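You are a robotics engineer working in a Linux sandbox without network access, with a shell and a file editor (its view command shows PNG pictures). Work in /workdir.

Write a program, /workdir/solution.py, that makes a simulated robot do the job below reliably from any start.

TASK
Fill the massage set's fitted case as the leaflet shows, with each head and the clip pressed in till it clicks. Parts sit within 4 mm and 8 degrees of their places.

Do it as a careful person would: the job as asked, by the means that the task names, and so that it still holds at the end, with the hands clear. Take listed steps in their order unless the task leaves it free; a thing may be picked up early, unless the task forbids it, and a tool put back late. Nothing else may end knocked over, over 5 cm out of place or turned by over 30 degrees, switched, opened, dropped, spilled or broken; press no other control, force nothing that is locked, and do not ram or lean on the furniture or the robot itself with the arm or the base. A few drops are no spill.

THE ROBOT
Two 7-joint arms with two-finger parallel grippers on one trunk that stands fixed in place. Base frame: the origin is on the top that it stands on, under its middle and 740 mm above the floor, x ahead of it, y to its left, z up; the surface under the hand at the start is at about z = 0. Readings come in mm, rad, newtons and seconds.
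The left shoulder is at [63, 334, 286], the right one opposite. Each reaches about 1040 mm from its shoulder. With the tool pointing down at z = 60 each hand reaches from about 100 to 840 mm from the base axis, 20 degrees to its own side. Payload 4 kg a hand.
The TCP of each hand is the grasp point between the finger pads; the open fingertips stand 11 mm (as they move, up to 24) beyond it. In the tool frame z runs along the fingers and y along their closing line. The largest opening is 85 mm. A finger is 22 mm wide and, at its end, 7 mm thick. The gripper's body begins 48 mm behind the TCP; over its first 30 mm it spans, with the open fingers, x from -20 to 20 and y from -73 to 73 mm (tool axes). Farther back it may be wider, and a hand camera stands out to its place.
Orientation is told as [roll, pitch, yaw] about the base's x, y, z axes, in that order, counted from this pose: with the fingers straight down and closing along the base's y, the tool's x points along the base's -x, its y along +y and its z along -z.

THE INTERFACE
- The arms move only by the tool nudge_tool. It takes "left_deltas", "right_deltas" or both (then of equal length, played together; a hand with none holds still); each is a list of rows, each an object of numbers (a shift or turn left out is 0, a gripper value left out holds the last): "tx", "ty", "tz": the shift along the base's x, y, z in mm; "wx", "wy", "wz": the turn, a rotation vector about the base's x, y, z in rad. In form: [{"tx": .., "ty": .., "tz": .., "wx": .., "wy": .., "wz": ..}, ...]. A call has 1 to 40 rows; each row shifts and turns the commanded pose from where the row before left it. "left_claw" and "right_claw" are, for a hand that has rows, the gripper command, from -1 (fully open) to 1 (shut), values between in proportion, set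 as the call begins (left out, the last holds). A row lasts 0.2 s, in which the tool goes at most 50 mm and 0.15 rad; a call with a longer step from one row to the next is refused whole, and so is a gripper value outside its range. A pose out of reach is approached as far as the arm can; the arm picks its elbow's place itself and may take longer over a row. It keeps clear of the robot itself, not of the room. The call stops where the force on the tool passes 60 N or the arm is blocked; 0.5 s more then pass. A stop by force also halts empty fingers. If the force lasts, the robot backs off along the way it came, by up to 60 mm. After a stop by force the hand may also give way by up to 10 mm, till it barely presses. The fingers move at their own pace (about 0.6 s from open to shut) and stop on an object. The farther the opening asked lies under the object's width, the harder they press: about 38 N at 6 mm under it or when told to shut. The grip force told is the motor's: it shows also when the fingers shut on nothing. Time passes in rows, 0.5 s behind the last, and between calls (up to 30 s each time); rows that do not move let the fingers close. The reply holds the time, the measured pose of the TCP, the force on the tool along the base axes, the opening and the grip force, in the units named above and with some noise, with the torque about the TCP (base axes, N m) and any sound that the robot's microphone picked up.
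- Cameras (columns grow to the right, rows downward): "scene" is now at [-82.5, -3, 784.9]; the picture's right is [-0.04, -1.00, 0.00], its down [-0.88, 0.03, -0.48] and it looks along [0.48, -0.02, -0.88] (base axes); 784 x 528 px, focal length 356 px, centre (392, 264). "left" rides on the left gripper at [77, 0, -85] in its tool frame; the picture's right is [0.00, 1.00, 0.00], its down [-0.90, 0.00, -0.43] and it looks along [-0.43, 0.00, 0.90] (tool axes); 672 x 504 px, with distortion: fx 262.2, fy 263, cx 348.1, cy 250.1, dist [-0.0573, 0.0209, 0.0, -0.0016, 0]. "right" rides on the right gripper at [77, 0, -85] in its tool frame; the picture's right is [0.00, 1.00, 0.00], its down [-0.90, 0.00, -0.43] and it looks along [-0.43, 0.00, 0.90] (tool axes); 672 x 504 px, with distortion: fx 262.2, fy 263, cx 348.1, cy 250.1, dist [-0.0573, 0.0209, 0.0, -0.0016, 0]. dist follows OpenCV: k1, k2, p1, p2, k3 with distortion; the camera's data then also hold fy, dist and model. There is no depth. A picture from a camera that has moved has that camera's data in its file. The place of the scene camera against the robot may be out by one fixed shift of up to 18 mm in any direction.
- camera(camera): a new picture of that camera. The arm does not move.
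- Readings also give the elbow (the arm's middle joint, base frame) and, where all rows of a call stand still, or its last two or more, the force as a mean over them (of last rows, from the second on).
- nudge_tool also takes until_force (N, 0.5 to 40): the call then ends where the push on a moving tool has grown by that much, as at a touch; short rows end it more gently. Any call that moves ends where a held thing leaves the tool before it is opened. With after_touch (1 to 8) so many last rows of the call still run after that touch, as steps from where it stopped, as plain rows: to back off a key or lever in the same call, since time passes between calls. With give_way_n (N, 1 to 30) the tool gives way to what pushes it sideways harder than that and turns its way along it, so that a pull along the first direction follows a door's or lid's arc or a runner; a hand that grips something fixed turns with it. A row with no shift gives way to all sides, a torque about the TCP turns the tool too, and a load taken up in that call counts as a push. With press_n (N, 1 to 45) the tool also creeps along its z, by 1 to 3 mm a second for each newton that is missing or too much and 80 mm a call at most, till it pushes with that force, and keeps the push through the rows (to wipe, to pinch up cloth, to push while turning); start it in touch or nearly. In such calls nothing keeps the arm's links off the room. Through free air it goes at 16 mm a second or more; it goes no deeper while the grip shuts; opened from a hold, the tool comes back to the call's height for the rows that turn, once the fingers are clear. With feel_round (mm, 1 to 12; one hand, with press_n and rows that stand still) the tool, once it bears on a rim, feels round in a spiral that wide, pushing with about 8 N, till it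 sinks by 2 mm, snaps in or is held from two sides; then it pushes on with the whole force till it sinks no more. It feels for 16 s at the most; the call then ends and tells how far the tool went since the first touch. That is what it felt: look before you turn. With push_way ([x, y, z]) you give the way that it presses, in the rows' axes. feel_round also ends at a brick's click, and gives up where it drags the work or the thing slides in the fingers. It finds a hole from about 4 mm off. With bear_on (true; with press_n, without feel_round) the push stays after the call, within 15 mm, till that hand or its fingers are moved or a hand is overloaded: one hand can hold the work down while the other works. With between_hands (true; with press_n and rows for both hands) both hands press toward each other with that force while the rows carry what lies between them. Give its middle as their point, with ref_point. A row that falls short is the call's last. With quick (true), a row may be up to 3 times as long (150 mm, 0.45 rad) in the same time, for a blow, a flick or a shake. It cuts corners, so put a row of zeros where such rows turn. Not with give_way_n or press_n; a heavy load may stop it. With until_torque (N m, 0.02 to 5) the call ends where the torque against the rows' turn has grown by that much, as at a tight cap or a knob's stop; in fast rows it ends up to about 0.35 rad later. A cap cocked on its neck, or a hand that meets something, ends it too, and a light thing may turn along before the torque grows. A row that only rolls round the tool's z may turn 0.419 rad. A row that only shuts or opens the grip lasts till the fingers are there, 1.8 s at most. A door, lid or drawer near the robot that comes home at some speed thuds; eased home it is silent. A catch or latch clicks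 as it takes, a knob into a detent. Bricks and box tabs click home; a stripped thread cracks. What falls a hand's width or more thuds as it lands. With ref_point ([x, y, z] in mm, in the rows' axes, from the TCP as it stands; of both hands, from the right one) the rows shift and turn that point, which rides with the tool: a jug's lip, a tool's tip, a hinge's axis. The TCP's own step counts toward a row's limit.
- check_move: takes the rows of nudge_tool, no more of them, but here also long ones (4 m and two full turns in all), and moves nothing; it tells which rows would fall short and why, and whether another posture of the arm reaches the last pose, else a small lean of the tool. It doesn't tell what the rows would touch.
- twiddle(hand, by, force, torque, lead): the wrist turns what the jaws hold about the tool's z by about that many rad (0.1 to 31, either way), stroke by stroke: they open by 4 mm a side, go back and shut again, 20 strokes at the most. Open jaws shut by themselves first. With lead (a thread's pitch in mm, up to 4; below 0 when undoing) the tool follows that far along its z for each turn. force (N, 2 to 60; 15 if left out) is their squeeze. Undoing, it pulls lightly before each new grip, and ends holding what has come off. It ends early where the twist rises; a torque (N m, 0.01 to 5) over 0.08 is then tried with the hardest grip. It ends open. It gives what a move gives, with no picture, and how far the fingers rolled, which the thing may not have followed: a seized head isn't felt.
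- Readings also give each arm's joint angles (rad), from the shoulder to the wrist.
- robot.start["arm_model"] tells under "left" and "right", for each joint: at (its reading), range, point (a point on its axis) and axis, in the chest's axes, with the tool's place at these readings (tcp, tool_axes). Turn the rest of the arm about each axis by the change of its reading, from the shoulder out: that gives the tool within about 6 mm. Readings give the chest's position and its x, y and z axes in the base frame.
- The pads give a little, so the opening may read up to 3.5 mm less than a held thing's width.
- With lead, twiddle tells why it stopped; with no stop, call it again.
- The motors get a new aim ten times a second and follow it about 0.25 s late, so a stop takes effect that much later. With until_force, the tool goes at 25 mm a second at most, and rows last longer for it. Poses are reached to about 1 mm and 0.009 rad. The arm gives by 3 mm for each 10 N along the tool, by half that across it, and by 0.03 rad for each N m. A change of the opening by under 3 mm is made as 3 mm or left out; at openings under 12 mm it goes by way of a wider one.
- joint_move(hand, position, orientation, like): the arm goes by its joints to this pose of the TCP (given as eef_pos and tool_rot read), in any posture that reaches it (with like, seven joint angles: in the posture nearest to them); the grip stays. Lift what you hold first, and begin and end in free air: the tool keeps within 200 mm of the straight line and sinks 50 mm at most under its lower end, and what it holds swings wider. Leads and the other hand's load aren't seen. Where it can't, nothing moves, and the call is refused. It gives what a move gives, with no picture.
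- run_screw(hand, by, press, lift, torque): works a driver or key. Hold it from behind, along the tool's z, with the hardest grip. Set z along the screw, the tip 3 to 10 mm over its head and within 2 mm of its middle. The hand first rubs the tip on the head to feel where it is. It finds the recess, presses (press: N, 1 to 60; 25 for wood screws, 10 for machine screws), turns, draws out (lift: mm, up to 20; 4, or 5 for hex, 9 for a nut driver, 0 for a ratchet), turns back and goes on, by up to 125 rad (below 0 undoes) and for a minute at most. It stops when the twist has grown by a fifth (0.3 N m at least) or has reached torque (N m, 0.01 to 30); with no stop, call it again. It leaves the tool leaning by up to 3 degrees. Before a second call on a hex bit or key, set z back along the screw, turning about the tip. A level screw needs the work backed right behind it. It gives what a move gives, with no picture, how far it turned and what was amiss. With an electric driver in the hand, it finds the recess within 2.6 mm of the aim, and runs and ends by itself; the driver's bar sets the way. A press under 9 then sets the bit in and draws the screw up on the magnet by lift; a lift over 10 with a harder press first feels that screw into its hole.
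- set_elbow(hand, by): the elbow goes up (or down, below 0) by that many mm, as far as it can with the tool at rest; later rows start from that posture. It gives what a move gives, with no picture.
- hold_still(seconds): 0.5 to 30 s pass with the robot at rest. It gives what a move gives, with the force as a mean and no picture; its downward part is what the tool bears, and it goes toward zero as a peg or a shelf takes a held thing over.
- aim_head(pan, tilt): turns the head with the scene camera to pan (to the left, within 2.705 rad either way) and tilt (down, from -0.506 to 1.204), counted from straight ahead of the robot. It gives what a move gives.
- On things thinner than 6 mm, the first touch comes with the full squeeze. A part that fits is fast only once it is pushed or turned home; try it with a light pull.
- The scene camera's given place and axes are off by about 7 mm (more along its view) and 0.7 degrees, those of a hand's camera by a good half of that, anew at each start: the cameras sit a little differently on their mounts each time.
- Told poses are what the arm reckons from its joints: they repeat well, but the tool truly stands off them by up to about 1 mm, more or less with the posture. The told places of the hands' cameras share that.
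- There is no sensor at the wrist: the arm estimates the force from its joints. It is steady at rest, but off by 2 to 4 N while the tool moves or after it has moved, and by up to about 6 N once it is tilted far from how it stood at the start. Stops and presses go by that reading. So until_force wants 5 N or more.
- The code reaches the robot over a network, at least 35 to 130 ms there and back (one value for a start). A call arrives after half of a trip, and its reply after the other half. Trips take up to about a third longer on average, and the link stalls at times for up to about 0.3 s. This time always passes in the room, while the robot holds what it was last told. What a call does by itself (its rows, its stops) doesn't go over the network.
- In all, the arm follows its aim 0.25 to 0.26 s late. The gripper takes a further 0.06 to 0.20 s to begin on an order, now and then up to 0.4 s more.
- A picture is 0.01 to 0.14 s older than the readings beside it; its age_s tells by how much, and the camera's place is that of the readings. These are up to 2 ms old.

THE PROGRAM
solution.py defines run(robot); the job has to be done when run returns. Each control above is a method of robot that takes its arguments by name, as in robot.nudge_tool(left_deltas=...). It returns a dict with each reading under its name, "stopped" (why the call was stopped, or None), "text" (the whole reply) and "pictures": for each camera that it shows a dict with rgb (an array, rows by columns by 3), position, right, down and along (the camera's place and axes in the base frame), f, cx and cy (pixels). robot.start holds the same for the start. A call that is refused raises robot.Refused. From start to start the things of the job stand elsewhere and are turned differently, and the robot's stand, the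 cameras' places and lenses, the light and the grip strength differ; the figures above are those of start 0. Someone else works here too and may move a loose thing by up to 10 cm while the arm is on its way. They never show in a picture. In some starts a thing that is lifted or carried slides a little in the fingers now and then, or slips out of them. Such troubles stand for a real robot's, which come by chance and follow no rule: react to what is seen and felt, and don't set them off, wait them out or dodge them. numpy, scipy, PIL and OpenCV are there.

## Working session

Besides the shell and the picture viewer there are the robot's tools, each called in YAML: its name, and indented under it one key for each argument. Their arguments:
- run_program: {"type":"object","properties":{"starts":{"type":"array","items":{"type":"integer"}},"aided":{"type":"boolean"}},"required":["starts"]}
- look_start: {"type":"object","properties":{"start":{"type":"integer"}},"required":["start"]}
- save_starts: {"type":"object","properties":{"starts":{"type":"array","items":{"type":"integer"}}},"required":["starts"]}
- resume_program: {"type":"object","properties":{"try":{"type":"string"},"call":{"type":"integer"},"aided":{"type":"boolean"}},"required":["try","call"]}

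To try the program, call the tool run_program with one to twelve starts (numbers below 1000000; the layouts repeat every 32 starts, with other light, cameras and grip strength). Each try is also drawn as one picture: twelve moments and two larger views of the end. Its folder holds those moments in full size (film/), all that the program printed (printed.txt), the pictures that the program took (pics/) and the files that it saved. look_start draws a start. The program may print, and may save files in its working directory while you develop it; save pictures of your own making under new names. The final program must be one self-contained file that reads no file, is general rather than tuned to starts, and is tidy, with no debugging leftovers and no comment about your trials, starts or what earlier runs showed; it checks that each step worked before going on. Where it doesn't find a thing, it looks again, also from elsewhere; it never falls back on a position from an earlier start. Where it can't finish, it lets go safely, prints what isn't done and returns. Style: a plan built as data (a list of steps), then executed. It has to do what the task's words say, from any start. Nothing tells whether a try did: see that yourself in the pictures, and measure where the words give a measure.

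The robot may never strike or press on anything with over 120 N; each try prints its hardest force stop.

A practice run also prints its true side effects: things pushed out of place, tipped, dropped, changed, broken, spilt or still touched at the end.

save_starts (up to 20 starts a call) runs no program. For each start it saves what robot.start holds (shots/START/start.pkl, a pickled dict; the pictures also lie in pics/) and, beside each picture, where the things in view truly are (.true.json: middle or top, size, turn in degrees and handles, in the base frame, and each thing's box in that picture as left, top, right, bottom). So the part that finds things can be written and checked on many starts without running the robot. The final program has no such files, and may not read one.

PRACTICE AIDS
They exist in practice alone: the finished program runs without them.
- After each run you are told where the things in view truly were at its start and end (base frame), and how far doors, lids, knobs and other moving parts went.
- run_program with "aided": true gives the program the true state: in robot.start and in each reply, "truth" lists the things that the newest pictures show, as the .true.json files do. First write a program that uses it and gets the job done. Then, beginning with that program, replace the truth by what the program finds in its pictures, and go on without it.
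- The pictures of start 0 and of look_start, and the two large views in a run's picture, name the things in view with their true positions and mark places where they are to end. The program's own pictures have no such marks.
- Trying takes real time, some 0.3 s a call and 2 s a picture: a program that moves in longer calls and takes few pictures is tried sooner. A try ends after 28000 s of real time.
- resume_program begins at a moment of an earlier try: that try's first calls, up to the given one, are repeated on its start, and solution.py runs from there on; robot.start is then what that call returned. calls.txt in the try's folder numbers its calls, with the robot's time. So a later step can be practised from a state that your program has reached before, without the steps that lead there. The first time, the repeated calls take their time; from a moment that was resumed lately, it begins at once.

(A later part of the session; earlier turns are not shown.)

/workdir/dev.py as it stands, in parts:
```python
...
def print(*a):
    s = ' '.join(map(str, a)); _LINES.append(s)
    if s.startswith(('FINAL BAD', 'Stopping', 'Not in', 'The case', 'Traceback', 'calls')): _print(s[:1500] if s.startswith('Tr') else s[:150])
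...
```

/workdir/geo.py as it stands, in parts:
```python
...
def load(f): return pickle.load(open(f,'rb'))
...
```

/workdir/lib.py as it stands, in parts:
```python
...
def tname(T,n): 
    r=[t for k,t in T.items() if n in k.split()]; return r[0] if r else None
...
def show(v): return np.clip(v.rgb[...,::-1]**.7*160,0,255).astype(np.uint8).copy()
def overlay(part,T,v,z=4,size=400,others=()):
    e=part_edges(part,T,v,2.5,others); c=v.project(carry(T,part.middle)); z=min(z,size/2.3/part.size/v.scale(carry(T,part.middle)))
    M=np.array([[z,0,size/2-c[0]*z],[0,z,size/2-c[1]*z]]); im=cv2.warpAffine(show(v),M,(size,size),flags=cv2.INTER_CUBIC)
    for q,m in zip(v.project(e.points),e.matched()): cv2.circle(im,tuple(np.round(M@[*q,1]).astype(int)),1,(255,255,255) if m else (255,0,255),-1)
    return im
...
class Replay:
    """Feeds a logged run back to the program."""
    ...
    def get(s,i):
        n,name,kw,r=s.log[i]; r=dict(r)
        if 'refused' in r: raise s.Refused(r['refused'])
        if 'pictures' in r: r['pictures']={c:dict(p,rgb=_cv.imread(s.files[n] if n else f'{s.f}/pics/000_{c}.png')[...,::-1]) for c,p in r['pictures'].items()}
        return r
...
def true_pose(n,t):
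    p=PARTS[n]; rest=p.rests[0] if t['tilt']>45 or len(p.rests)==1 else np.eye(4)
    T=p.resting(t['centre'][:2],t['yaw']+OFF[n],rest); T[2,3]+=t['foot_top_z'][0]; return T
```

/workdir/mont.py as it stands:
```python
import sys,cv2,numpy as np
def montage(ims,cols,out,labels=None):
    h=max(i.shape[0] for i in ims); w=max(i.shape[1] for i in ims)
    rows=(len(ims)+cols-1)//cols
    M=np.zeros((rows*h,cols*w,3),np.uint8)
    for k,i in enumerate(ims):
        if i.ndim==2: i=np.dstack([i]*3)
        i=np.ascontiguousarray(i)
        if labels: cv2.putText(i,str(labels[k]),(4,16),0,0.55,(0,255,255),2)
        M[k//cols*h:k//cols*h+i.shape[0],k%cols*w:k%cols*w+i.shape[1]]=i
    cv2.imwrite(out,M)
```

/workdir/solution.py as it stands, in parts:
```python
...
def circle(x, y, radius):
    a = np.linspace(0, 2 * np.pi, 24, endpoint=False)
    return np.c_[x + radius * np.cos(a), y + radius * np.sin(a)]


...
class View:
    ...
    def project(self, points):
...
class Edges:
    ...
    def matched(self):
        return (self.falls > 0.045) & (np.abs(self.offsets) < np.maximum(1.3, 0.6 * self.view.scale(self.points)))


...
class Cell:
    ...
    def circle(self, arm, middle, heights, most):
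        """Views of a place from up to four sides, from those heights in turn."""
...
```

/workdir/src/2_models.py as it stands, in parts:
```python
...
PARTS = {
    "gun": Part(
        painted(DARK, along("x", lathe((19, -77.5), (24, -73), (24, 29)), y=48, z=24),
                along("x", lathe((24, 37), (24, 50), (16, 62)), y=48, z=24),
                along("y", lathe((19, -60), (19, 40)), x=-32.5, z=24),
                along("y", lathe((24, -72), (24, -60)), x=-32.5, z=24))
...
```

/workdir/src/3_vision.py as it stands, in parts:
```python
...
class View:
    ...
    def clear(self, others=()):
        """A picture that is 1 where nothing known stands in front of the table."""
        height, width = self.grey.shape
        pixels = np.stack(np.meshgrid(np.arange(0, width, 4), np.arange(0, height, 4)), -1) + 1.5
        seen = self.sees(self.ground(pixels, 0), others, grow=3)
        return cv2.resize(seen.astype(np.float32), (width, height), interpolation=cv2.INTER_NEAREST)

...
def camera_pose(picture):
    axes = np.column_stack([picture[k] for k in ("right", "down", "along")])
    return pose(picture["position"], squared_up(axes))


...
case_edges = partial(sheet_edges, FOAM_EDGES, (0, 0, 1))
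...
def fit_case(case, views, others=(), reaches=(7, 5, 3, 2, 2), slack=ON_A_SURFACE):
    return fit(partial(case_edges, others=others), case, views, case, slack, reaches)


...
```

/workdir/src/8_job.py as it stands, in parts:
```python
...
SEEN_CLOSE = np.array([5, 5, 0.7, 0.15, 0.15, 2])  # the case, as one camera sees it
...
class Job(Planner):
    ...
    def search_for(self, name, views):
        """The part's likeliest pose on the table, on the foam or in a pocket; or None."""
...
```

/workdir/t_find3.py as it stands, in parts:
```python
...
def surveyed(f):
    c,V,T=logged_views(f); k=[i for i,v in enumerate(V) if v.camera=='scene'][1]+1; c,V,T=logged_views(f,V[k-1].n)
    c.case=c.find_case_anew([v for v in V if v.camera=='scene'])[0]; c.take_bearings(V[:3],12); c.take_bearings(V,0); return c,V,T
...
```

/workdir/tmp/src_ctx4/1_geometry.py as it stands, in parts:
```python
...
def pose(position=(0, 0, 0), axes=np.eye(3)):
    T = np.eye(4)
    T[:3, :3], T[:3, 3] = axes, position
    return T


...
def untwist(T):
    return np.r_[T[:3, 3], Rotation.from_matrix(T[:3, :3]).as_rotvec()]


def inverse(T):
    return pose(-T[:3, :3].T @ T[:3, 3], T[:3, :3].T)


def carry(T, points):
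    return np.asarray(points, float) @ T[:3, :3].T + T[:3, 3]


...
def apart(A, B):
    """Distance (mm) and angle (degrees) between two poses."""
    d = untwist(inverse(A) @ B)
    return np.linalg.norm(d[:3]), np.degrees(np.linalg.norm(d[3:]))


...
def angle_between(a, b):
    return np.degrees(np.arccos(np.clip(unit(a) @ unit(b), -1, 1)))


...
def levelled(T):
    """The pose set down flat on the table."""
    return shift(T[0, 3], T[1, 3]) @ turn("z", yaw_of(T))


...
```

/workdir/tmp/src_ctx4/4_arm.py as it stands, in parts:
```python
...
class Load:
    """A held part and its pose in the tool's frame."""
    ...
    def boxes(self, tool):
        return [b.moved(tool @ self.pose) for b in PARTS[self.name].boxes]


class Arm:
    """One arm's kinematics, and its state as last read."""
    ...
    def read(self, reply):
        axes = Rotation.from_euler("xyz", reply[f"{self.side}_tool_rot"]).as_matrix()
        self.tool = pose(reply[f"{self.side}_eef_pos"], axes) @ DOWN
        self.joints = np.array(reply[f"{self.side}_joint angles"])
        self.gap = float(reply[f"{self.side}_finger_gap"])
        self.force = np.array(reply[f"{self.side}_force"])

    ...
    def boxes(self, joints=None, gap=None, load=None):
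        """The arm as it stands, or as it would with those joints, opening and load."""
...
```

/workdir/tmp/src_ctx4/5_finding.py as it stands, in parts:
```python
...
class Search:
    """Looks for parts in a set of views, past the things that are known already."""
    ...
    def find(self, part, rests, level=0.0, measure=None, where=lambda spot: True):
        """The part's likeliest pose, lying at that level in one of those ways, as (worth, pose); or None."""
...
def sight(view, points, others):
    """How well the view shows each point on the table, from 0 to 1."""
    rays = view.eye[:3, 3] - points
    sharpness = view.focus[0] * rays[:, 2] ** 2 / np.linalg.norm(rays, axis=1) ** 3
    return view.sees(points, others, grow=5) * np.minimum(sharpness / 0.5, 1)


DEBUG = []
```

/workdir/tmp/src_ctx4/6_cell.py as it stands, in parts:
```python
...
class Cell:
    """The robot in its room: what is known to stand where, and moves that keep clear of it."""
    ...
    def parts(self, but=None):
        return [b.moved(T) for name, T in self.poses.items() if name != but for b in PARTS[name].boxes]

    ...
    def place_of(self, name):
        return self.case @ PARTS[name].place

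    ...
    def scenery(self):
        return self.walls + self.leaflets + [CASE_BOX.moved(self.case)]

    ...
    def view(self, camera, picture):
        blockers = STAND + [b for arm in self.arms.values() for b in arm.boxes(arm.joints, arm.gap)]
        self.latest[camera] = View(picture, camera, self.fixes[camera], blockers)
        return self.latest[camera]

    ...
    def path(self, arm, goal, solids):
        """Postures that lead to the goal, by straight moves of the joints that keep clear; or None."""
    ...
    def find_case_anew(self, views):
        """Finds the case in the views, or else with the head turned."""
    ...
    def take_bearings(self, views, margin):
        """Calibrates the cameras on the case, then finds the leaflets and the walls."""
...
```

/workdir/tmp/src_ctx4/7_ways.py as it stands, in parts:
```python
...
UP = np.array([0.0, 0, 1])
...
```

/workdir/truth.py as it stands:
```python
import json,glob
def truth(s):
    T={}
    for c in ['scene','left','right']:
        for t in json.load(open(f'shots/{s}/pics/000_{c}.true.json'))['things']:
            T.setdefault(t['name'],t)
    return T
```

View /workdir/tmp/a.png

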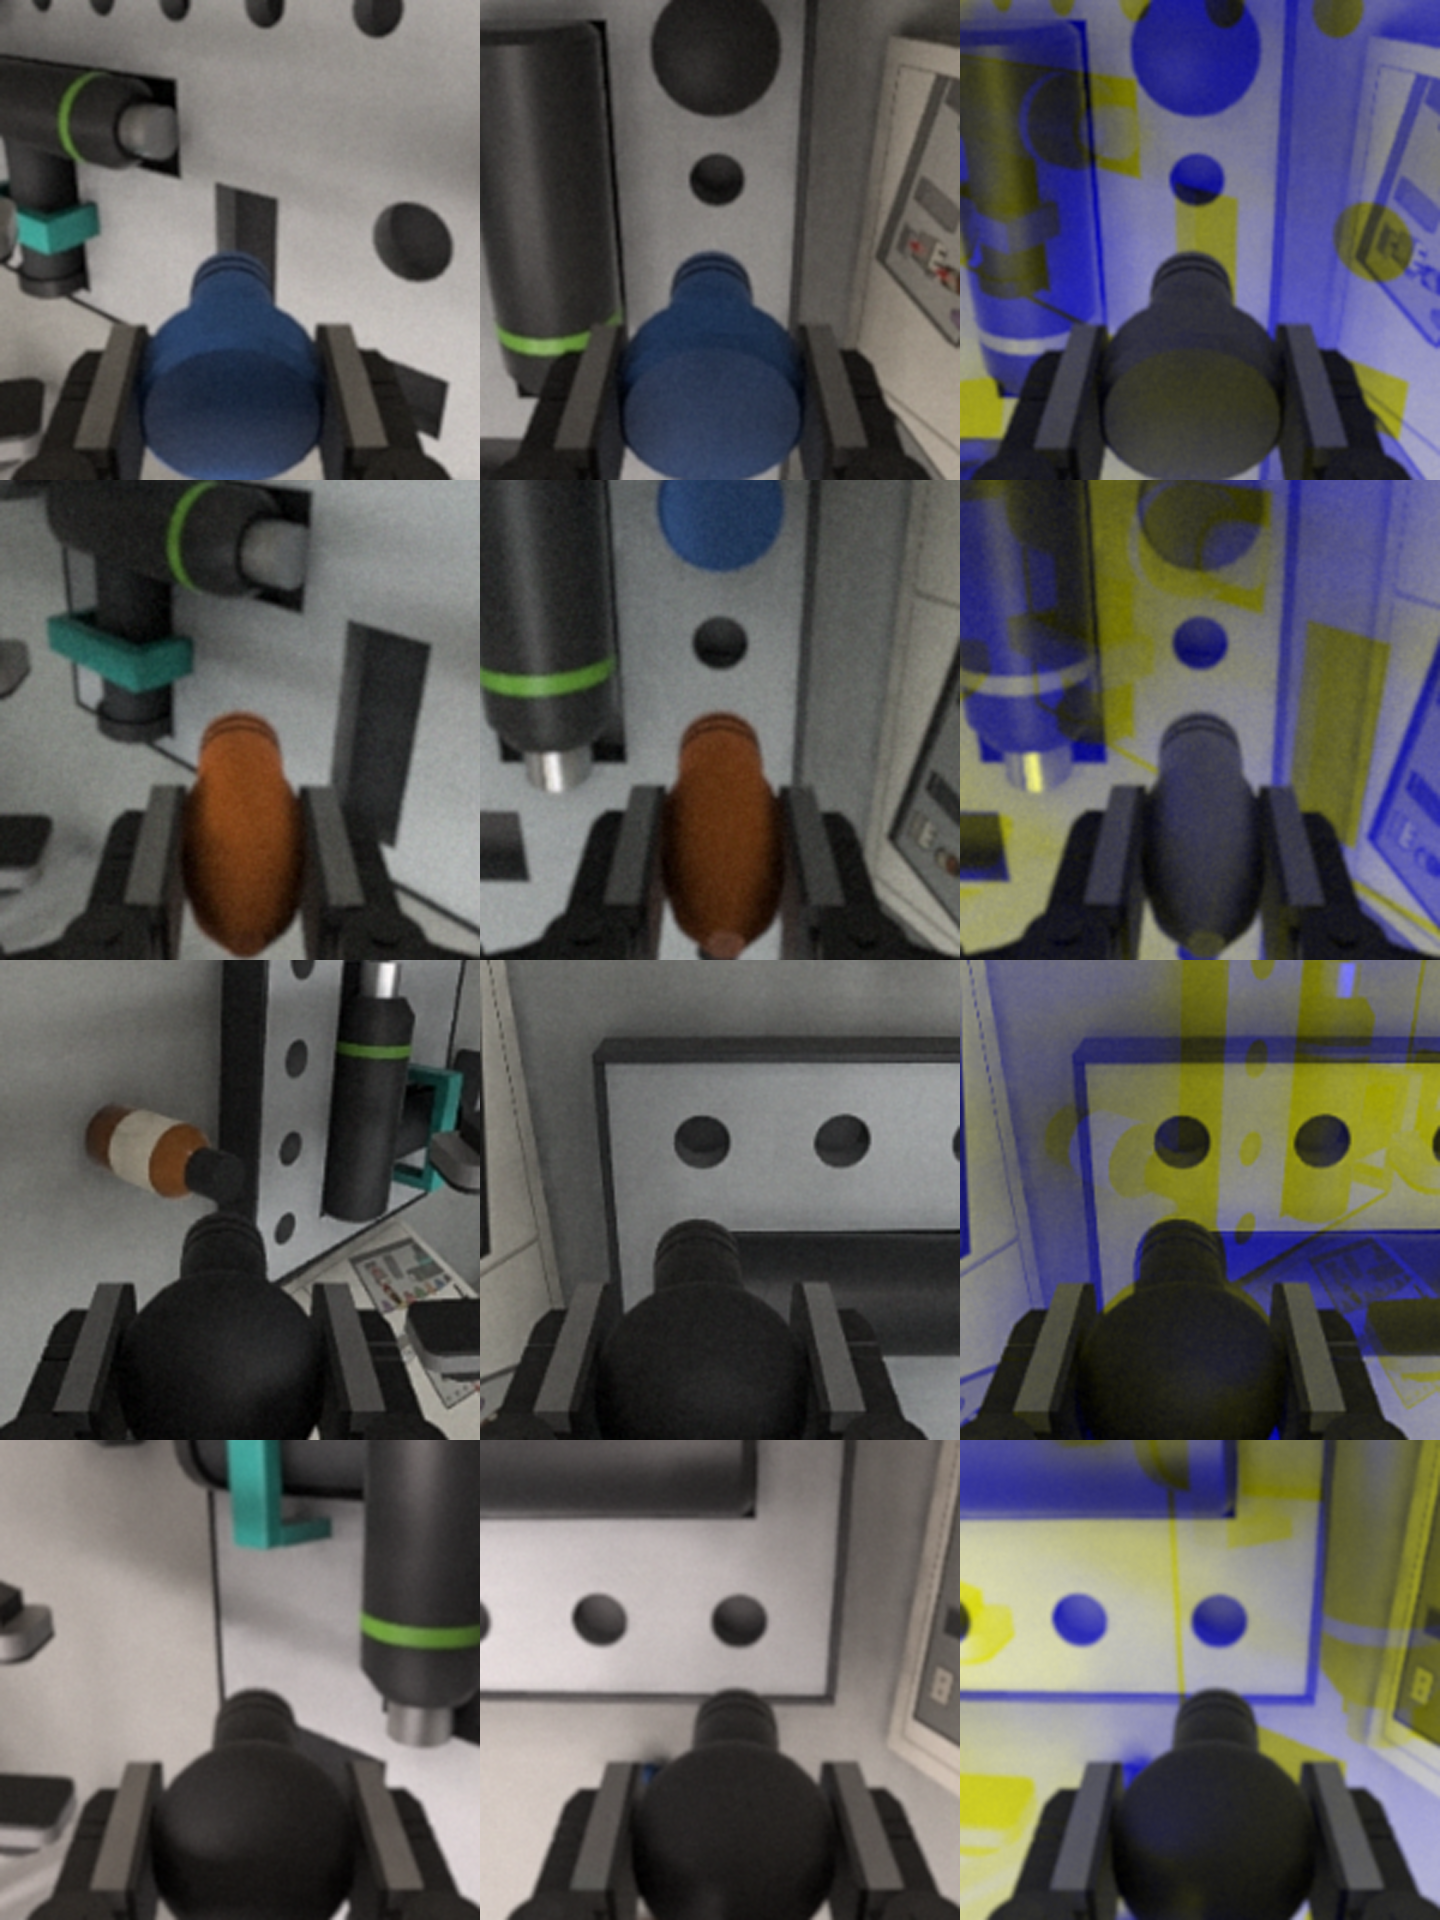

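```bash
cd /workdir && cat > tmp/mount.py <<'EOF'
import sys; sys.path.insert(0,'/workdir')
from lib import *
import pickle
for f in ('018_start21','018_start14','018_start2'):
    log=pickle.load(open(f'runs/{f}/log.pkl','rb')); st=log[0][3]
    A={s:Arm(s,st) for s in ('left','right')}; D={}; prev=None
    print(list(next(r for n,nm,k,r in log if nm=='camera').keys()))
    for n,name,kw,r in log[1:]:
        if 'left_eef_pos' in r:
            for a in A.values(): a.read(r)
            prev=name
        if name=='camera' and kw['camera']!='scene':
            a=A[kw['camera']]; d=untwist(inverse(a.tool)@camera_pose(r['pictures'][a.side])@inverse(a.mount))*[1,1,1,57.3,57.3,57.3]
            D.setdefault((a.side,prev),[]).append(d)
            if f[-2:]=='21' and 228<n<270: print(n,a.side,prev,d.round(2))
    for k,v in D.items(): print(f,k,len(v),np.mean(v,0).round(2),np.std(v,0).round(2))
EOF
python tmp/mount.py
```

```text
['stopped', 'text', 'taken', 'truth', 'pictures']
229 left joint_move [ 0.63  0.61 -0.24 -0.09 -0.06 -0.  ]
237 right nudge_tool [-0.25  1.07 -0.11 -0.04 -0.03 -0.04]
238 left nudge_tool [ 0.26  0.25 -0.03 -0.07 -0.07  0.04]
241 right joint_move [-1.03  0.32 -0.09 -0.01 -0.08  0.05]
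245 right nudge_tool [-1.01  0.61  0.29 -0.   -0.07 -0.05]
247 right nudge_tool [-0.84  0.52  0.16 -0.01 -0.14 -0.05]
249 right nudge_tool [-1.08  0.51  0.34  0.01 -0.01 -0.02]
253 right nudge_tool [-0.68  0.66 -0.05 -0.02 -0.05 -0.  ]
255 right joint_move [-0.97  0.4  -0.13 -0.04 -0.15 -0.  ]
259 right nudge_tool [-0.86  0.4  -0.12 -0.03 -0.14 -0.01]
263 right nudge_tool [-0.77  0.67  0.24  0.02 -0.05 -0.06]
265 right joint_move [-0.77  0.56  0.05  0.02 -0.04 -0.05]
269 right nudge_tool [-0.94  0.36 -0.01 -0.08 -0.08 -0.07]
018_start21 ('left', 'joint_move') 33 [ 0.31  0.08 -0.15 -0.11 -0.03  0.02] [0.35 0.3  0.17 0.06 0.05 0.06]
018_start21 ('right', 'joint_move') 35 [-0.27  0.73  0.04 -0.05 -0.02 -0.01] [0.61 0.39 0.18 0.06 0.07 0.03]
018_start21 ('left', 'nudge_tool') 24 [ 0.41  0.12 -0.08 -0.12 -0.04  0.04] [0.37 0.28 0.17 0.07 0.05 0.03]
018_start21 ('left', 'hold_still') 1 [ 0.55  0.01 -0.26 -0.15 -0.04  0.05] [0. 0. 0. 0. 0. 0.]
018_start21 ('right', 'hold_still') 1 [-0.2   1.31  0.1  -0.11  0.    0.02] [0. 0. 0. 0. 0. 0.]
018_start21 ('right', 'nudge_tool') 38 [-0.43  0.63  0.07 -0.03 -0.03 -0.01] [0.61 0.33 0.28 0.04 0.07 0.03]
['stopped', 'text', 'taken', 'truth', 'pictures']
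018_start14 ('left', 'joint_move') 33 [ 0.32  0.45 -0.11  0.02 -0.05  0.04] [0.28 0.31 0.19 0.06 0.05 0.04]
018_start14 ('right', 'joint_move') 51 [-0.84  0.4  -0.23  0.02  0.04 -0.01] [0.43 0.5  0.3  0.05 0.06 0.04]
018_start14 ('left', 'nudge_tool') 23 [ 0.36  0.57 -0.11  0.01 -0.06  0.04] [0.21 0.27 0.23 0.05 0.04 0.04]
018_start14 ('right', 'nudge_tool') 39 [-0.82  0.44 -0.2   0.02  0.03 -0.  ] [0.45 0.48 0.28 0.07 0.05 0.04]
018_start14 ('left', 'hold_still') 2 [ 0.42  0.38 -0.16 -0.03 -0.1   0.06] [0.05 0.19 0.03 0.03 0.   0.  ]
018_start14 ('right', 'hold_still') 2 [-0.63  0.26 -0.07  0.06  0.01 -0.05] [0.28 0.38 0.04 0.05 0.   0.02]
['stopped', 'text', 'taken', 'truth', 'pictures']
018_start2 ('left', 'joint_move') 38 [ 0.55 -0.45  0.07  0.03  0.09  0.03] [0.35 0.35 0.25 0.05 0.06 0.04]
018_start2 ('right', 'joint_move') 32 [ 0.61  0.38 -0.34  0.03  0.04 -0.05] [0.51 0.42 0.24 0.06 0.05 0.04]
018_start2 ('left', 'nudge_tool') 27 [ 0.54 -0.56  0.03  0.05  0.08  0.03] [0.44 0.3  0.2  0.05 0.05 0.04]
018_start2 ('left', 'hold_still') 3 [ 0.87 -0.78  0.03  0.04  0.14 -0.01] [0.07 0.13 0.03 0.02 0.03 0.01]
018_start2 ('right', 'hold_still') 3 [ 0.15  0.86 -0.24  0.01  0.03 -0.05] [0.46 0.37 0.15 0.04 0.01 0.01]
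018_start2 ('right', 'nudge_tool') 19 [ 0.56  0.4  -0.34  0.04  0.05 -0.05] [0.47 0.44 0.21 0.04 0.06 0.03]
```

```bash
cd /workdir && cat > tmp/mount.py <<'EOF'
import sys; sys.path.insert(0,'/workdir')
from lib import *
import pickle
for f in ('018_start21','018_start14','018_start2','018_start9'):
    log=pickle.load(open(f'runs/{f}/log.pkl','rb')); st=log[0][3]
    A={s:Arm(s,st) for s in ('left','right')}; D={}; prev=None
    for n,name,kw,r in log[1:]:
        if 'left_eef_pos' in r:
            for a in A.values(): a.read(r)
        if name=='camera' and kw['camera']!='scene':
            a=A[kw['camera']]; C=camera_pose(r['pictures'][a.side]); d=(inverse(a.tool)@C)[:3,3]
            D.setdefault(a.side,[]).append((d,a.tool.copy(),a.joints.copy(),a.gap))
    for k,v in D.items():
        d=np.array([x[0] for x in v]); R=np.array([x[1][:3,:3] for x in v]); P=np.array([x[1][:3,3] for x in v]); Q=np.array([x[2] for x in v])
        def reg(Fs):
            X=np.concatenate([np.tile(np.eye(3),(len(d),1,1))]+[R.transpose(0,2,1)*F[:,None,None] for F in Fs],2).reshape(3*len(d),-1)
            c=np.linalg.lstsq(X,d.ravel(),rcond=None)[0]; return c,(d.ravel()-X@c).reshape(-1,3).std(0)
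        one=np.ones(len(d))
        print(f,k,'raw',d.std(0).round(2),'const',*[x.round(2) for x in reg([one])],'lin pos',reg([one,*(P.T/300)])[1].round(2),'lin q',reg([one,*Q.T])[1].round(2))
EOF
python tmp/mount.py; cat runs/018_start21/pics/048_scene.json | head -c 600; ls runs/018_start21/pics | sed -n 20,22p;  cat runs/018_start21/pics/*_left.json | head -c 600
```

```text
018_start21 left raw [0.37 0.3  0.17] const [ 76.84  -0.03 -84.48   0.42   0.04  -0.11] [0.19 0.19 0.17] lin pos [0.18 0.18 0.15] lin q [0.17 0.17 0.16]
018_start21 right raw [0.54 0.33 0.22] const [ 76.88   0.02 -84.54  -0.2   -0.66   0.51] [0.15 0.17 0.19] lin pos [0.15 0.16 0.19] lin q [0.15 0.15 0.18]
018_start14 left raw [0.25 0.32 0.2 ] const [ 76.84   0.04 -84.62   0.23  -0.27  -0.2 ] [0.17 0.22 0.18] lin pos [0.17 0.21 0.18] lin q [0.16 0.21 0.17]
018_start14 right raw [0.43 0.48 0.31] const [ 76.84  -0.02 -84.5   -0.54  -0.25   0.56] [0.16 0.22 0.31] lin pos [0.16 0.21 0.3 ] lin q [0.15 0.21 0.3 ]
018_start2 left raw [0.35 0.31 0.21] const [ 76.85  -0.01 -84.66   0.24   0.31  -0.28] [0.17 0.17 0.19] lin pos [0.16 0.17 0.18] lin q [0.16 0.17 0.18]
018_start2 right raw [0.52 0.45 0.22] const [ 76.83  -0.04 -84.47   0.42  -0.58   0.6 ] [0.16 0.21 0.19] lin pos [0.16 0.2  0.18] lin q [0.15 0.19 0.17]
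018_start9 left raw [0.38 0.29 0.26] const [ 76.84   0.03 -84.62   0.03   0.4   -0.21] [0.22 0.17 0.21] lin pos [0.22 0.17 0.2 ] lin q [0.21 0.17 0.19]
018_start9 right raw [0.45 0.58 0.24] const [ 76.79   0.02 -84.52   0.63  -0.24   0.57] [0.18 0.17 0.25] lin pos [0.17 0.17 0.23] lin q [0.16 0.16 0.21]
023_right.png
026_right.json
026_right.png
{"position": [355.1, 158.9, 357.4], "right": [0.0009, 1.0, -0.002], "down": [0.9028, -0.0001, 0.4302], "along": [0.4302, -0.0022, -0.9028], "f": 262.2, "cx": 348.1, "cy": 250.1, "fy": 263.0, "dist": [-0.0573, 0.0209, 0.0, -0.0016, 0], "model": "radial", "age_s": 0.045}{"position": [297.2, 86.5, 254.1], "right": [-0.0036, 1.0, -0.0022], "down": [0.9029, 0.0042, 0.4299], "along": [0.43, -0.0004, -0.9029], "f": 262.2, "cx": 348.1, "cy": 250.1, "fy": 263.0, "dist": [-0.0573, 0.0209, 0.0, -0.0016, 0], "model": "radial", "age_s": 0.034}{"position": [374.2, 10.0, 324.3], "right": [-1.0, 0.0027, -0.00cat: runs/018_start21/pics/048_scene.json: No such file or directory
```

```bash
cd /workdir && cat > tmp/cs.py <<'EOF'
import sys,os,glob
sys.path.insert(0,'/workdir')
from lib import Replay
import numpy as np, cv2
R=Replay(sys.argv[1]); os.chdir('/workdir/tmp')
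G={}; exec(compile(open(R.f+'/solution.py').read().split('# ======================================================================== practice')[0],'solution','exec'),G)
f0=G['fit_case']; out=[]
def fc(case,views,others=(),**k):
    r=f0(case,views,others,**k)
    if k.get('slack') is G['SEEN_CLOSE']:
        wrong=[f0(G['shift'](*d)@case,views,others,**k) for d in ((12,0),(0,12),(-25,15),(0,51))]
        out.append(f'{R.n}:{r.share:.2f}/{r.count}|{max(w.share for w in wrong if G["apart"](w.pose,r.pose)[0]>4) if any(G["apart"](w.pose,r.pose)[0]>4 for w in wrong) else 0:.2f}')
        if R.n==249:
            v=views[0]; e=G['case_edges'](r.pose,v,2.5,others); im=cv2.resize(np.clip(v.rgb[...,::-1]*170,0,255).astype(np.uint8),None,fx=2,fy=2)
            for q,m in zip(v.project(e.points),e.matched()): cv2.circle(im,tuple(np.round(2*q).astype(int)),2,(0,255,0) if m else (255,0,255),-1)
            cv2.imwrite('a.png',im)
    return r
G['fit_case']=fc
try: G['run'](R)
except SystemExit as e: print(e)
print(' '.join(out))
EOF
python tmp/cs.py 018_start21 | tail -2
```

```text
replay differs at 177: nudge_tool
67:1.00/269|0.79 71:1.00/136|0.50 122:1.00/176|0.52 126:1.00/137|0.51 160:1.00/104|0.45 164:1.00/33|0.74
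```

```bash
cd /workdir && cat > tmp/cs.py <<'EOF'
import sys; sys.path.insert(0,'/workdir')
from lib import *
import pickle
f='018_start21'; R=Replay(f); rec=pickle.load(open(R.f+'/rec.pkl','rb')); c=Cell(R)
x=[x for x in rec if x[0]==247][0]; c.case=levelled(x[3]); fix=inverse(camera_pose(R.log[247][3]['pictures']['right']))@x[4]; c.fixes['right']=fix
ld=[x for x in rec if x[0]==241 and x[1]=='load'][0]
for n in ('gun','clip','ball','flat'): c.poses[n]=c.place_of(n)
ims=[]
for i,(n,name,kw,r) in enumerate(R.log):
    if 'left_eef_pos' in r:
        for a in c.arms.values(): a.read(r)
    a=c.arms['right']
    if n==241: L=Load('bullet',inverse(a.tool)@ld[3],24)
    if 241<=n<=330 and name=='camera' and kw['camera']=='right':
        v=c.view('right',R.get(i)['pictures']['right']); others=c.parts()+L.boxes(a.tool)
        r=fit_case(c.case,[v],others,slack=SEEN_CLOSE); print(n,round(r.share,2),r.count,np.round(apart(r.pose,c.case),1))
        if n in (245,249):
            e=case_edges(r.pose,v,2.5,others); im=cv2.resize(show(v),None,fx=1.4,fy=1.4)
            for q,m in zip(v.project(e.points),e.matched()): cv2.circle(im,tuple(np.round(1.4*q).astype(int)),2,(0,255,0) if m else (255,0,255),-1)
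            ims.append(im)
montage(ims,2,'tmp/a.png')
EOF
python tmp/cs.py
```

```text
241 1.0 134 [0.6 0.1]
245 1.0 45 [0.5 0.1]
247 0.98 42 [0.2 0.1]
249 0.96 27 [0.6 0.1]
253 1.0 138 [0.5 0.1]
255 1.0 137 [0.5 0.1]
259 0.96 27 [0.5 0.1]
263 1.0 138 [0.2 0.1]
265 1.0 137 [0.4 0.1]
269 0.98 40 [0.7 0.1]
273 1.0 138 [0.5 0.1]
275 0.99 136 [0.3 0.1]
279 1.0 29 [0.5 0.1]
283 1.0 138 [0.5 0.1]
285 1.0 138 [0.5 0.1]
289 1.0 29 [0.3 0. ]
293 1.0 139 [0.6 0.1]
295 1.0 137 [0.3 0.1]
299 0.95 38 [0.6 0.1]
303 1.0 137 [0.4 0.1]
305 1.0 137 [0.3 0.1]
309 0.95 40 [0.4 0.1]
313 1.0 141 [0.4 0.1]
315 1.0 137 [0.4 0.1]
319 0.97 28 [0.5 0.1]
323 1.0 141 [0.4 0.1]
325 0.99 136 [0.5 0.1]
329 0.97 36 [0.5 0. ]
```

```bash
cd /workdir && python - <<'EOF'
import pickle,numpy as np
for n,nm,k,r in pickle.load(open('runs/018_start10/log.pkl','rb')):
    if 468<=n<=492: print(n,nm,k.get('camera') or k.get('hand') or '', np.round(k.get('position',[])), r.get('right_eef_pos',''), r.get('clock',''), [ (t['centre'],t['tilt']) for t in r.get('truth') or [] if t['name']=='charger'])
EOF
sed -n 1,20p lib.py; sed -n 49,90p lib.py
```

```text
468 nudge_tool  [] [538.4, -412.3, 71.9] 928.9 [([540.0, -411.0, 57.0], 0)]
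469 nudge_tool  [] [539.4, -412.6, 147.5] 930.0 [([541.0, -411.0, 132.0], 0)]
470 joint_move right [191. 125. 154.] [468.9, -80.0, 151.4] 933.3 [([490.0, -112.0, 32.0], 0)]
471 hold_still  [] [473.3, -86.2, 150.0] 935.4 [([490.0, -112.0, 32.0], 0)]
472 camera scene []   [([490.0, -112.0, 32.0], 0)]
473 camera left []   [([490.0, -112.0, 32.0], 0)]
474 camera right []   [([490.0, -112.0, 32.0], 0)]
475 joint_move right [469. -80. 170.] [469.0, -80.2, 170.2] 936.9 [([490.0, -112.0, 32.0], 0)]
476 camera right []   [([490.0, -112.0, 32.0], 0)]
477 joint_move right [469. -80. 170.] [469.0, -80.2, 169.9] 942.4 [([490.0, -112.0, 32.0], 0)]
478 camera right []   [([490.0, -112.0, 32.0], 0)]
479 joint_move right [469. -80. 170.] [468.7, -79.8, 170.3] 952.4 [([490.0, -112.0, 32.0], 0)]
480 camera right []   [([490.0, -112.0, 32.0], 0)]
481 camera scene []   [([490.0, -112.0, 32.0], 0)]
482 joint_move right [ 369. -117.  352.] [368.5, -116.8, 351.8] 966.4 [([490.0, -112.0, 32.0], 0)]
483 joint_move left [492.  23. 170.] [368.7, -117.1, 351.5] 968.4 [([490.0, -112.0, 32.0], 0)]
484 camera left []   [([490.0, -112.0, 32.0], 0)]
485 joint_move left [492.  23. 170.] [368.7, -117.0, 351.6] 974.0 [([490.0, -112.0, 32.0], 0)]
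486 camera left []   [([490.0, -112.0, 32.0], 0)]
487 joint_move left [492.  23. 170.] [368.7, -117.0, 351.6] 979.4 [([490.0, -112.0, 32.0], 0)]
488 camera left []   [([490.0, -112.0, 32.0], 0)]
489 camera scene []   [([490.0, -112.0, 32.0], 0)]
490 camera left []   [([490.0, -112.0, 32.0], 0)]
491 camera right []   [([490.0, -112.0, 32.0], 0)]
492 camera scene []   [([490.0, -112.0, 32.0], 0)]
import glob,pickle,time,sys
exec(compile(''.join(open(f).read() for f in sorted(glob.glob('/workdir/src/[0-9]*.py'))),'solution','exec'))
from mont import montage
from truth import truth
np.set_printoptions(precision=2,suppress=True,linewidth=200)
OFF=dict(ball=180,flat=180,bullet=180,cushion=180,dome=180,fork=270,wedge=270,clip=270,gun=0,battery=0,charger=0,bottle=0)
def tname(T,n): 
    r=[t for k,t in T.items() if n in k.split()]; return r[0] if r else None
def start(s): return pickle.load(open(f'/workdir/shots/{s}/start.pkl','rb'))
def show(v): return np.clip(v.rgb[...,::-1]**.7*160,0,255).astype(np.uint8).copy()
def overlay(part,T,v,z=4,size=400,others=()):
    e=part_edges(part,T,v,2.5,others); c=v.project(carry(T,part.middle)); z=min(z,size/2.3/part.size/v.scale(carry(T,part.middle)))
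    M=np.array([[z,0,size/2-c[0]*z],[0,z,size/2-c[1]*z]]); im=cv2.warpAffine(show(v),M,(size,size),flags=cv2.INTER_CUBIC)
    for q,m in zip(v.project(e.points),e.matched()): cv2.circle(im,tuple(np.round(M@[*q,1]).astype(int)),1,(255,255,255) if m else (255,0,255),-1)
    return im
def start_views(s):
    st=start(s); arms=[Arm(h,st) for h in('left','right')]; B=STAND+[b for a in arms for b in a.boxes()]
    return [View(st['pictures'][c],c,np.eye(4),B) for c in('scene','left','right')]
def yawof(T): return np.degrees(np.arctan2(T[1,0],T[0,0]))
import cv2 as _cv
def calibrated(folder,upto=10**9):
    """Cell, views (dict by call number) calibrated on the survey, and the truth per call."""
    f=glob.glob(f'/workdir/runs/{folder}*')[0]
    c,V,T=logged_views(folder,upto); log=pickle.load(open(f+'/log.pkl','rb'))
    end=min([n for n,a,k,r in log if a=='nudge_tool']+[10**9])
    S=[v for v in V if v.n<end]
    c.case=levelled(find_case(V[0] if V[0].camera=='scene' else [v for v in V if v.camera=='scene'][0]).pose)
    for _ in range(2): c.case,fx=calibrate(c.case,S)
    for v in V: v.eye=v.told@fx[v.camera]
    c.fixes.update(fx)
    return c,{v.n:v for v in V},{n:{t['name']:t for t in r.get('truth') or []} for n,a,k,r in log}
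def true_pose(n,t):
    p=PARTS[n]; rest=p.rests[0] if t['tilt']>45 or len(p.rests)==1 else np.eye(4)
    T=p.resting(t['centre'][:2],t['yaw']+OFF[n],rest); T[2,3]+=t['foot_top_z'][0]; return T
```

```bash
cd /workdir && cat > t_again.py <<'EOF'
# t_again.py FOLDER name first last : search_for on the logged views
from lib import *
import pickle
def state(f,name,a,b):
    R=Replay(f); j=Job(R); rec=pickle.load(open(R.f+'/rec.pkl','rb')); V=[]; S=[]; T={}
    end=min(n for n,k,_,r in R.log if k in('nudge_tool','check_move'))
    for i,(n,nm,kw,r) in enumerate(R.log):
        if n>b: break
        if 'refused' in r: continue
        if 'left_eef_pos' in r:
            for arm in j.arms.values(): arm.read(r)
        for t in r.get('truth') or []: T[t['name']]=t
        if r.get('pictures') and (n<end-3 or n>=a):
            for cam,p in R.get(i)['pictures'].items(): v=j.view(cam,p); v.n=n; (V if n>=a else S).append(v)
    j.case=j.find_case_anew([v for v in S if v.camera=='scene'])[0]; j.take_bearings(S[:3],12); j.take_bearings(S,0)
    for v in V: v.eye=v.told@j.fixes[v.camera]
    for n,p in PARTS.items():
        t=tname(T,n)
        if n!=name and t: j.poses[n]=j.place_of(n) if np.linalg.norm(carry(j.place_of(n),p.middle)-t['centre'])<6 else true_pose(n,t)
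    return j,V,tname(T,name)
if __name__=='__main__':
    f,name,a=sys.argv[1],sys.argv[2],int(sys.argv[3]); j,V,t=state(f,name,a,max(map(int,sys.argv[4:]))); print(t); p=PARTS[name]; ims=[]
    for b in map(int,sys.argv[4:]):
        DEBUG.clear(); W=[v for v in V if v.n<=b]; t0=time.time(); T=j.search_for(name,W); print(b,'->',None if T is None else carry(T,p.middle),round(time.time()-t0),'s')
        for s,g in DEBUG: print('   ',round(s,2),round(g.share,2),g.count,carry(g.pose,p.middle).round(),round(angle_between(g.pose[:3,2],UP)))
    P=true_pose(name,t)
    for Q in (T,P):
        ims+=[overlay(p,Q,v,size=320) for v in sorted(W,key=lambda v:-sight(v,carry(Q,p.middle)[None],())[0])[:6]]
    montage(ims,6,'tmp/a.png')
EOF
python t_again.py 018_start10 charger 472 481 489
```

```text
{'name': 'charger', 'centre': [490.0, -112.0, 32.0], 'size': [45.0, 29.0, 64.0], 'yaw': 85.0, 'tilt': 0, 'foot_top_z': [0.0, 64.0]}
481 -> [492.26  23.33  37.13] 11 s
    1.11 0.65 17 [470.  77.  44.] 97
    1.01 0.47 42 [380. -20.  38.] 95
    0.98 0.74 28 [457.  77.  62.] 7
    0.86 0.3 38 [406. -24.  60.] 106
    0.78 0.83 30 [457.  83.  53.] 95
    1.36 0.22 66 [492.  33.  34.] 90
    1.35 0.58 59 [492.  23.  37.] 86
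    1.23 0.41 51 [493.  34.  42.] 10
    0.85 0.48 41 [388. -20.  35.] 95
    0.85 0.39 66 [484. 153.  24.] 71
    0.85 0.68 283 [ 491. -104.   24.] 90
    0.82 0.86 286 [ 490. -113.   34.] 0
    0.63 0.45 28 [-37. -71.  23.] 105
    0.61 0.3 41 [102.  52.  16.] 99
    0.59 0.39 56 [ 300. -420.   31.] 93
489 -> [469.14  95.99  44.71] 14 s
    1.1 0.82 42 [469.  96.  45.] 105
    0.97 0.78 54 [457.  77.  62.] 8
    0.92 0.26 27 [479.  26.  52.] 87
    0.78 0.73 44 [456.  84.  52.] 98
    0.76 0.45 183 [485. 151.  33.] 90
    1.36 0.22 66 [492.  33.  34.] 90
    1.35 0.58 59 [492.  23.  37.] 86
    1.23 0.41 51 [493.  34.  42.] 10
    0.83 0.42 92 [487.  96.  25.] 110
    0.79 0.56 198 [487. 151.  24.] 90
    0.89 0.4 25 [ 435. -593.   23.] 87
    0.86 0.44 27 [ 448. -609.   15.] 89
    0.76 0.82 293 [ 490. -113.   34.] 0
    0.73 0.39 20 [ 436. -611.   33.] 2
    0.72 0.68 277 [ 489. -123.   24.] 90
```

View /workdir/tmp/a.png

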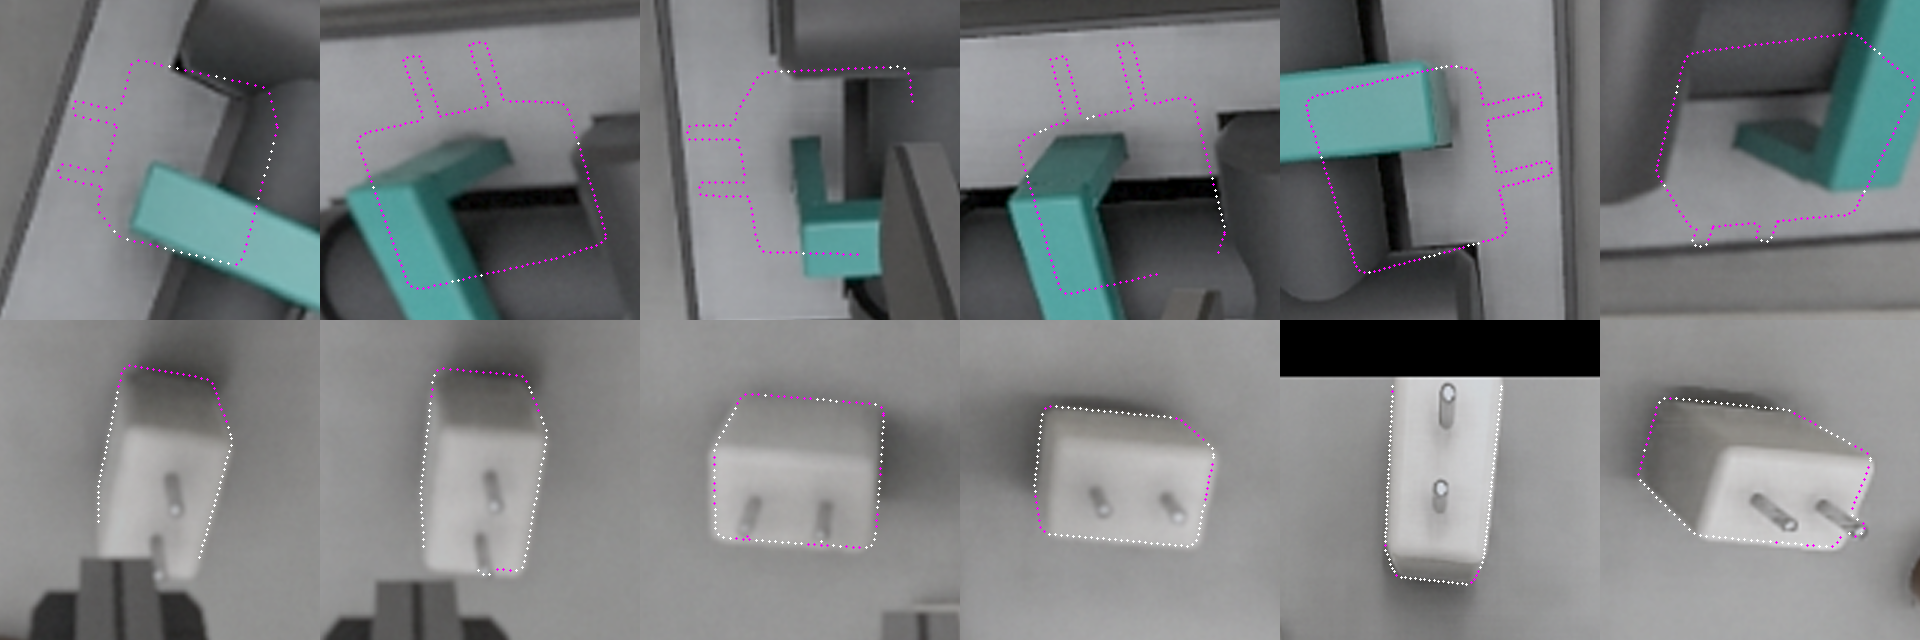

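```bash
cd /workdir && python - <<'EOF'
import pickle,numpy as np,glob
for f in sorted(glob.glob('runs/01[5-9]_*/log.pkl')):
    L=pickle.load(open(f,'rb'))
    for i,(n,nm,k,r) in enumerate(L):
        if 'left the tool' in str(r.get('stopped')):
            side='left' if 'left hand' in r['stopped'] else 'right'
            j=max(j for j in range(i) if L[j][2].get(side+'_claw')==1.0)
            p0=np.array(L[j][3][side+'_eef_pos']); 
            print(f[5:-8],n,nm,'from',p0.round(),'at',np.round(r[side+'_eef_pos']),'goal',np.round(k.get('position',[])),'dt',round(r['clock']-L[j][3]['clock'],1))
EOF
```

```text
015_start5 70 nudge_tool from [450. 485.  27.] at [450. 485. 127.] goal [] dt 2.6
015_start6 129 nudge_tool from [ 83. 549.  42.] at [ 82. 548. 142.] goal [] dt 2.6
017_start1 64 joint_move from [596. 345.  40.] at [558. 305. 219.] goal [426. 246. 352.] dt 6.1
018_start10 470 joint_move from [ 539. -413.   47.] at [469. -80. 151.] goal [191. 125. 154.] dt 5.8
018_start12 44 nudge_tool from [287. 465.  42.] at [286. 465. 142.] goal [] dt 2.6
018_start14 469 joint_move from [ 575. -192.   30.] at [441. -73. 130.] goal [370. -22. 155.] dt 7.8
018_start2 43 nudge_tool from [226. 430.  40.] at [226. 430. 140.] goal [] dt 2.6
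018_start2 497 joint_move from [ 172. -348.   47.] at [ 226. -308.  151.] goal [344.  17. 154.] dt 4.6
018_start2 521 joint_move from [ 203. -324.   48.] at [ 334. -134.  159.] goal [342.  15. 155.] dt 5.8
```

```bash
cd /workdir && cat > tmp/fb.py <<'EOF'
import sys; sys.path.insert(0,'/workdir')
from t_find3 import *
c,V,T=surveyed('018_start10'); S=Search(V,c.scenery())
for n in ('gun','battery','bottle'): c.poses[n]=S.find(PARTS[n],PARTS[n].rests[:1])[1]
S=Search(V,c.scenery()+c.parts()); DEBUG.clear(); p=PARTS['ball']; P=S.find(p,p.rests[:1])[1]
for s,g in DEBUG: print('   ',round(s,2),round(g.share,2),g.count,carry(g.pose,p.middle).round(),round(angle_between(g.pose[:3,2],UP)))
ims=[]
for Q in (P,true_pose('ball',tname(T,'ball'))): ims+=[overlay(p,Q,v,size=320) for v in sorted(V,key=lambda v:-sight(v,carry(Q,p.middle)[None],())[0])[:4]]
montage(ims,4,'tmp/a.png')
EOF
python tmp/fb.py
```

```text
    0.58 0.63 32 [ 353. -760.   16.] 78
    0.56 0.59 182 [ 306. -255.   16.] 78
    0.49 0.85 23 [ 350. -842.   16.] 78
    0.45 0.4 126 [ 384. -655.   17.] 78
    0.45 0.7 31 [127. 516.  16.] 78
```

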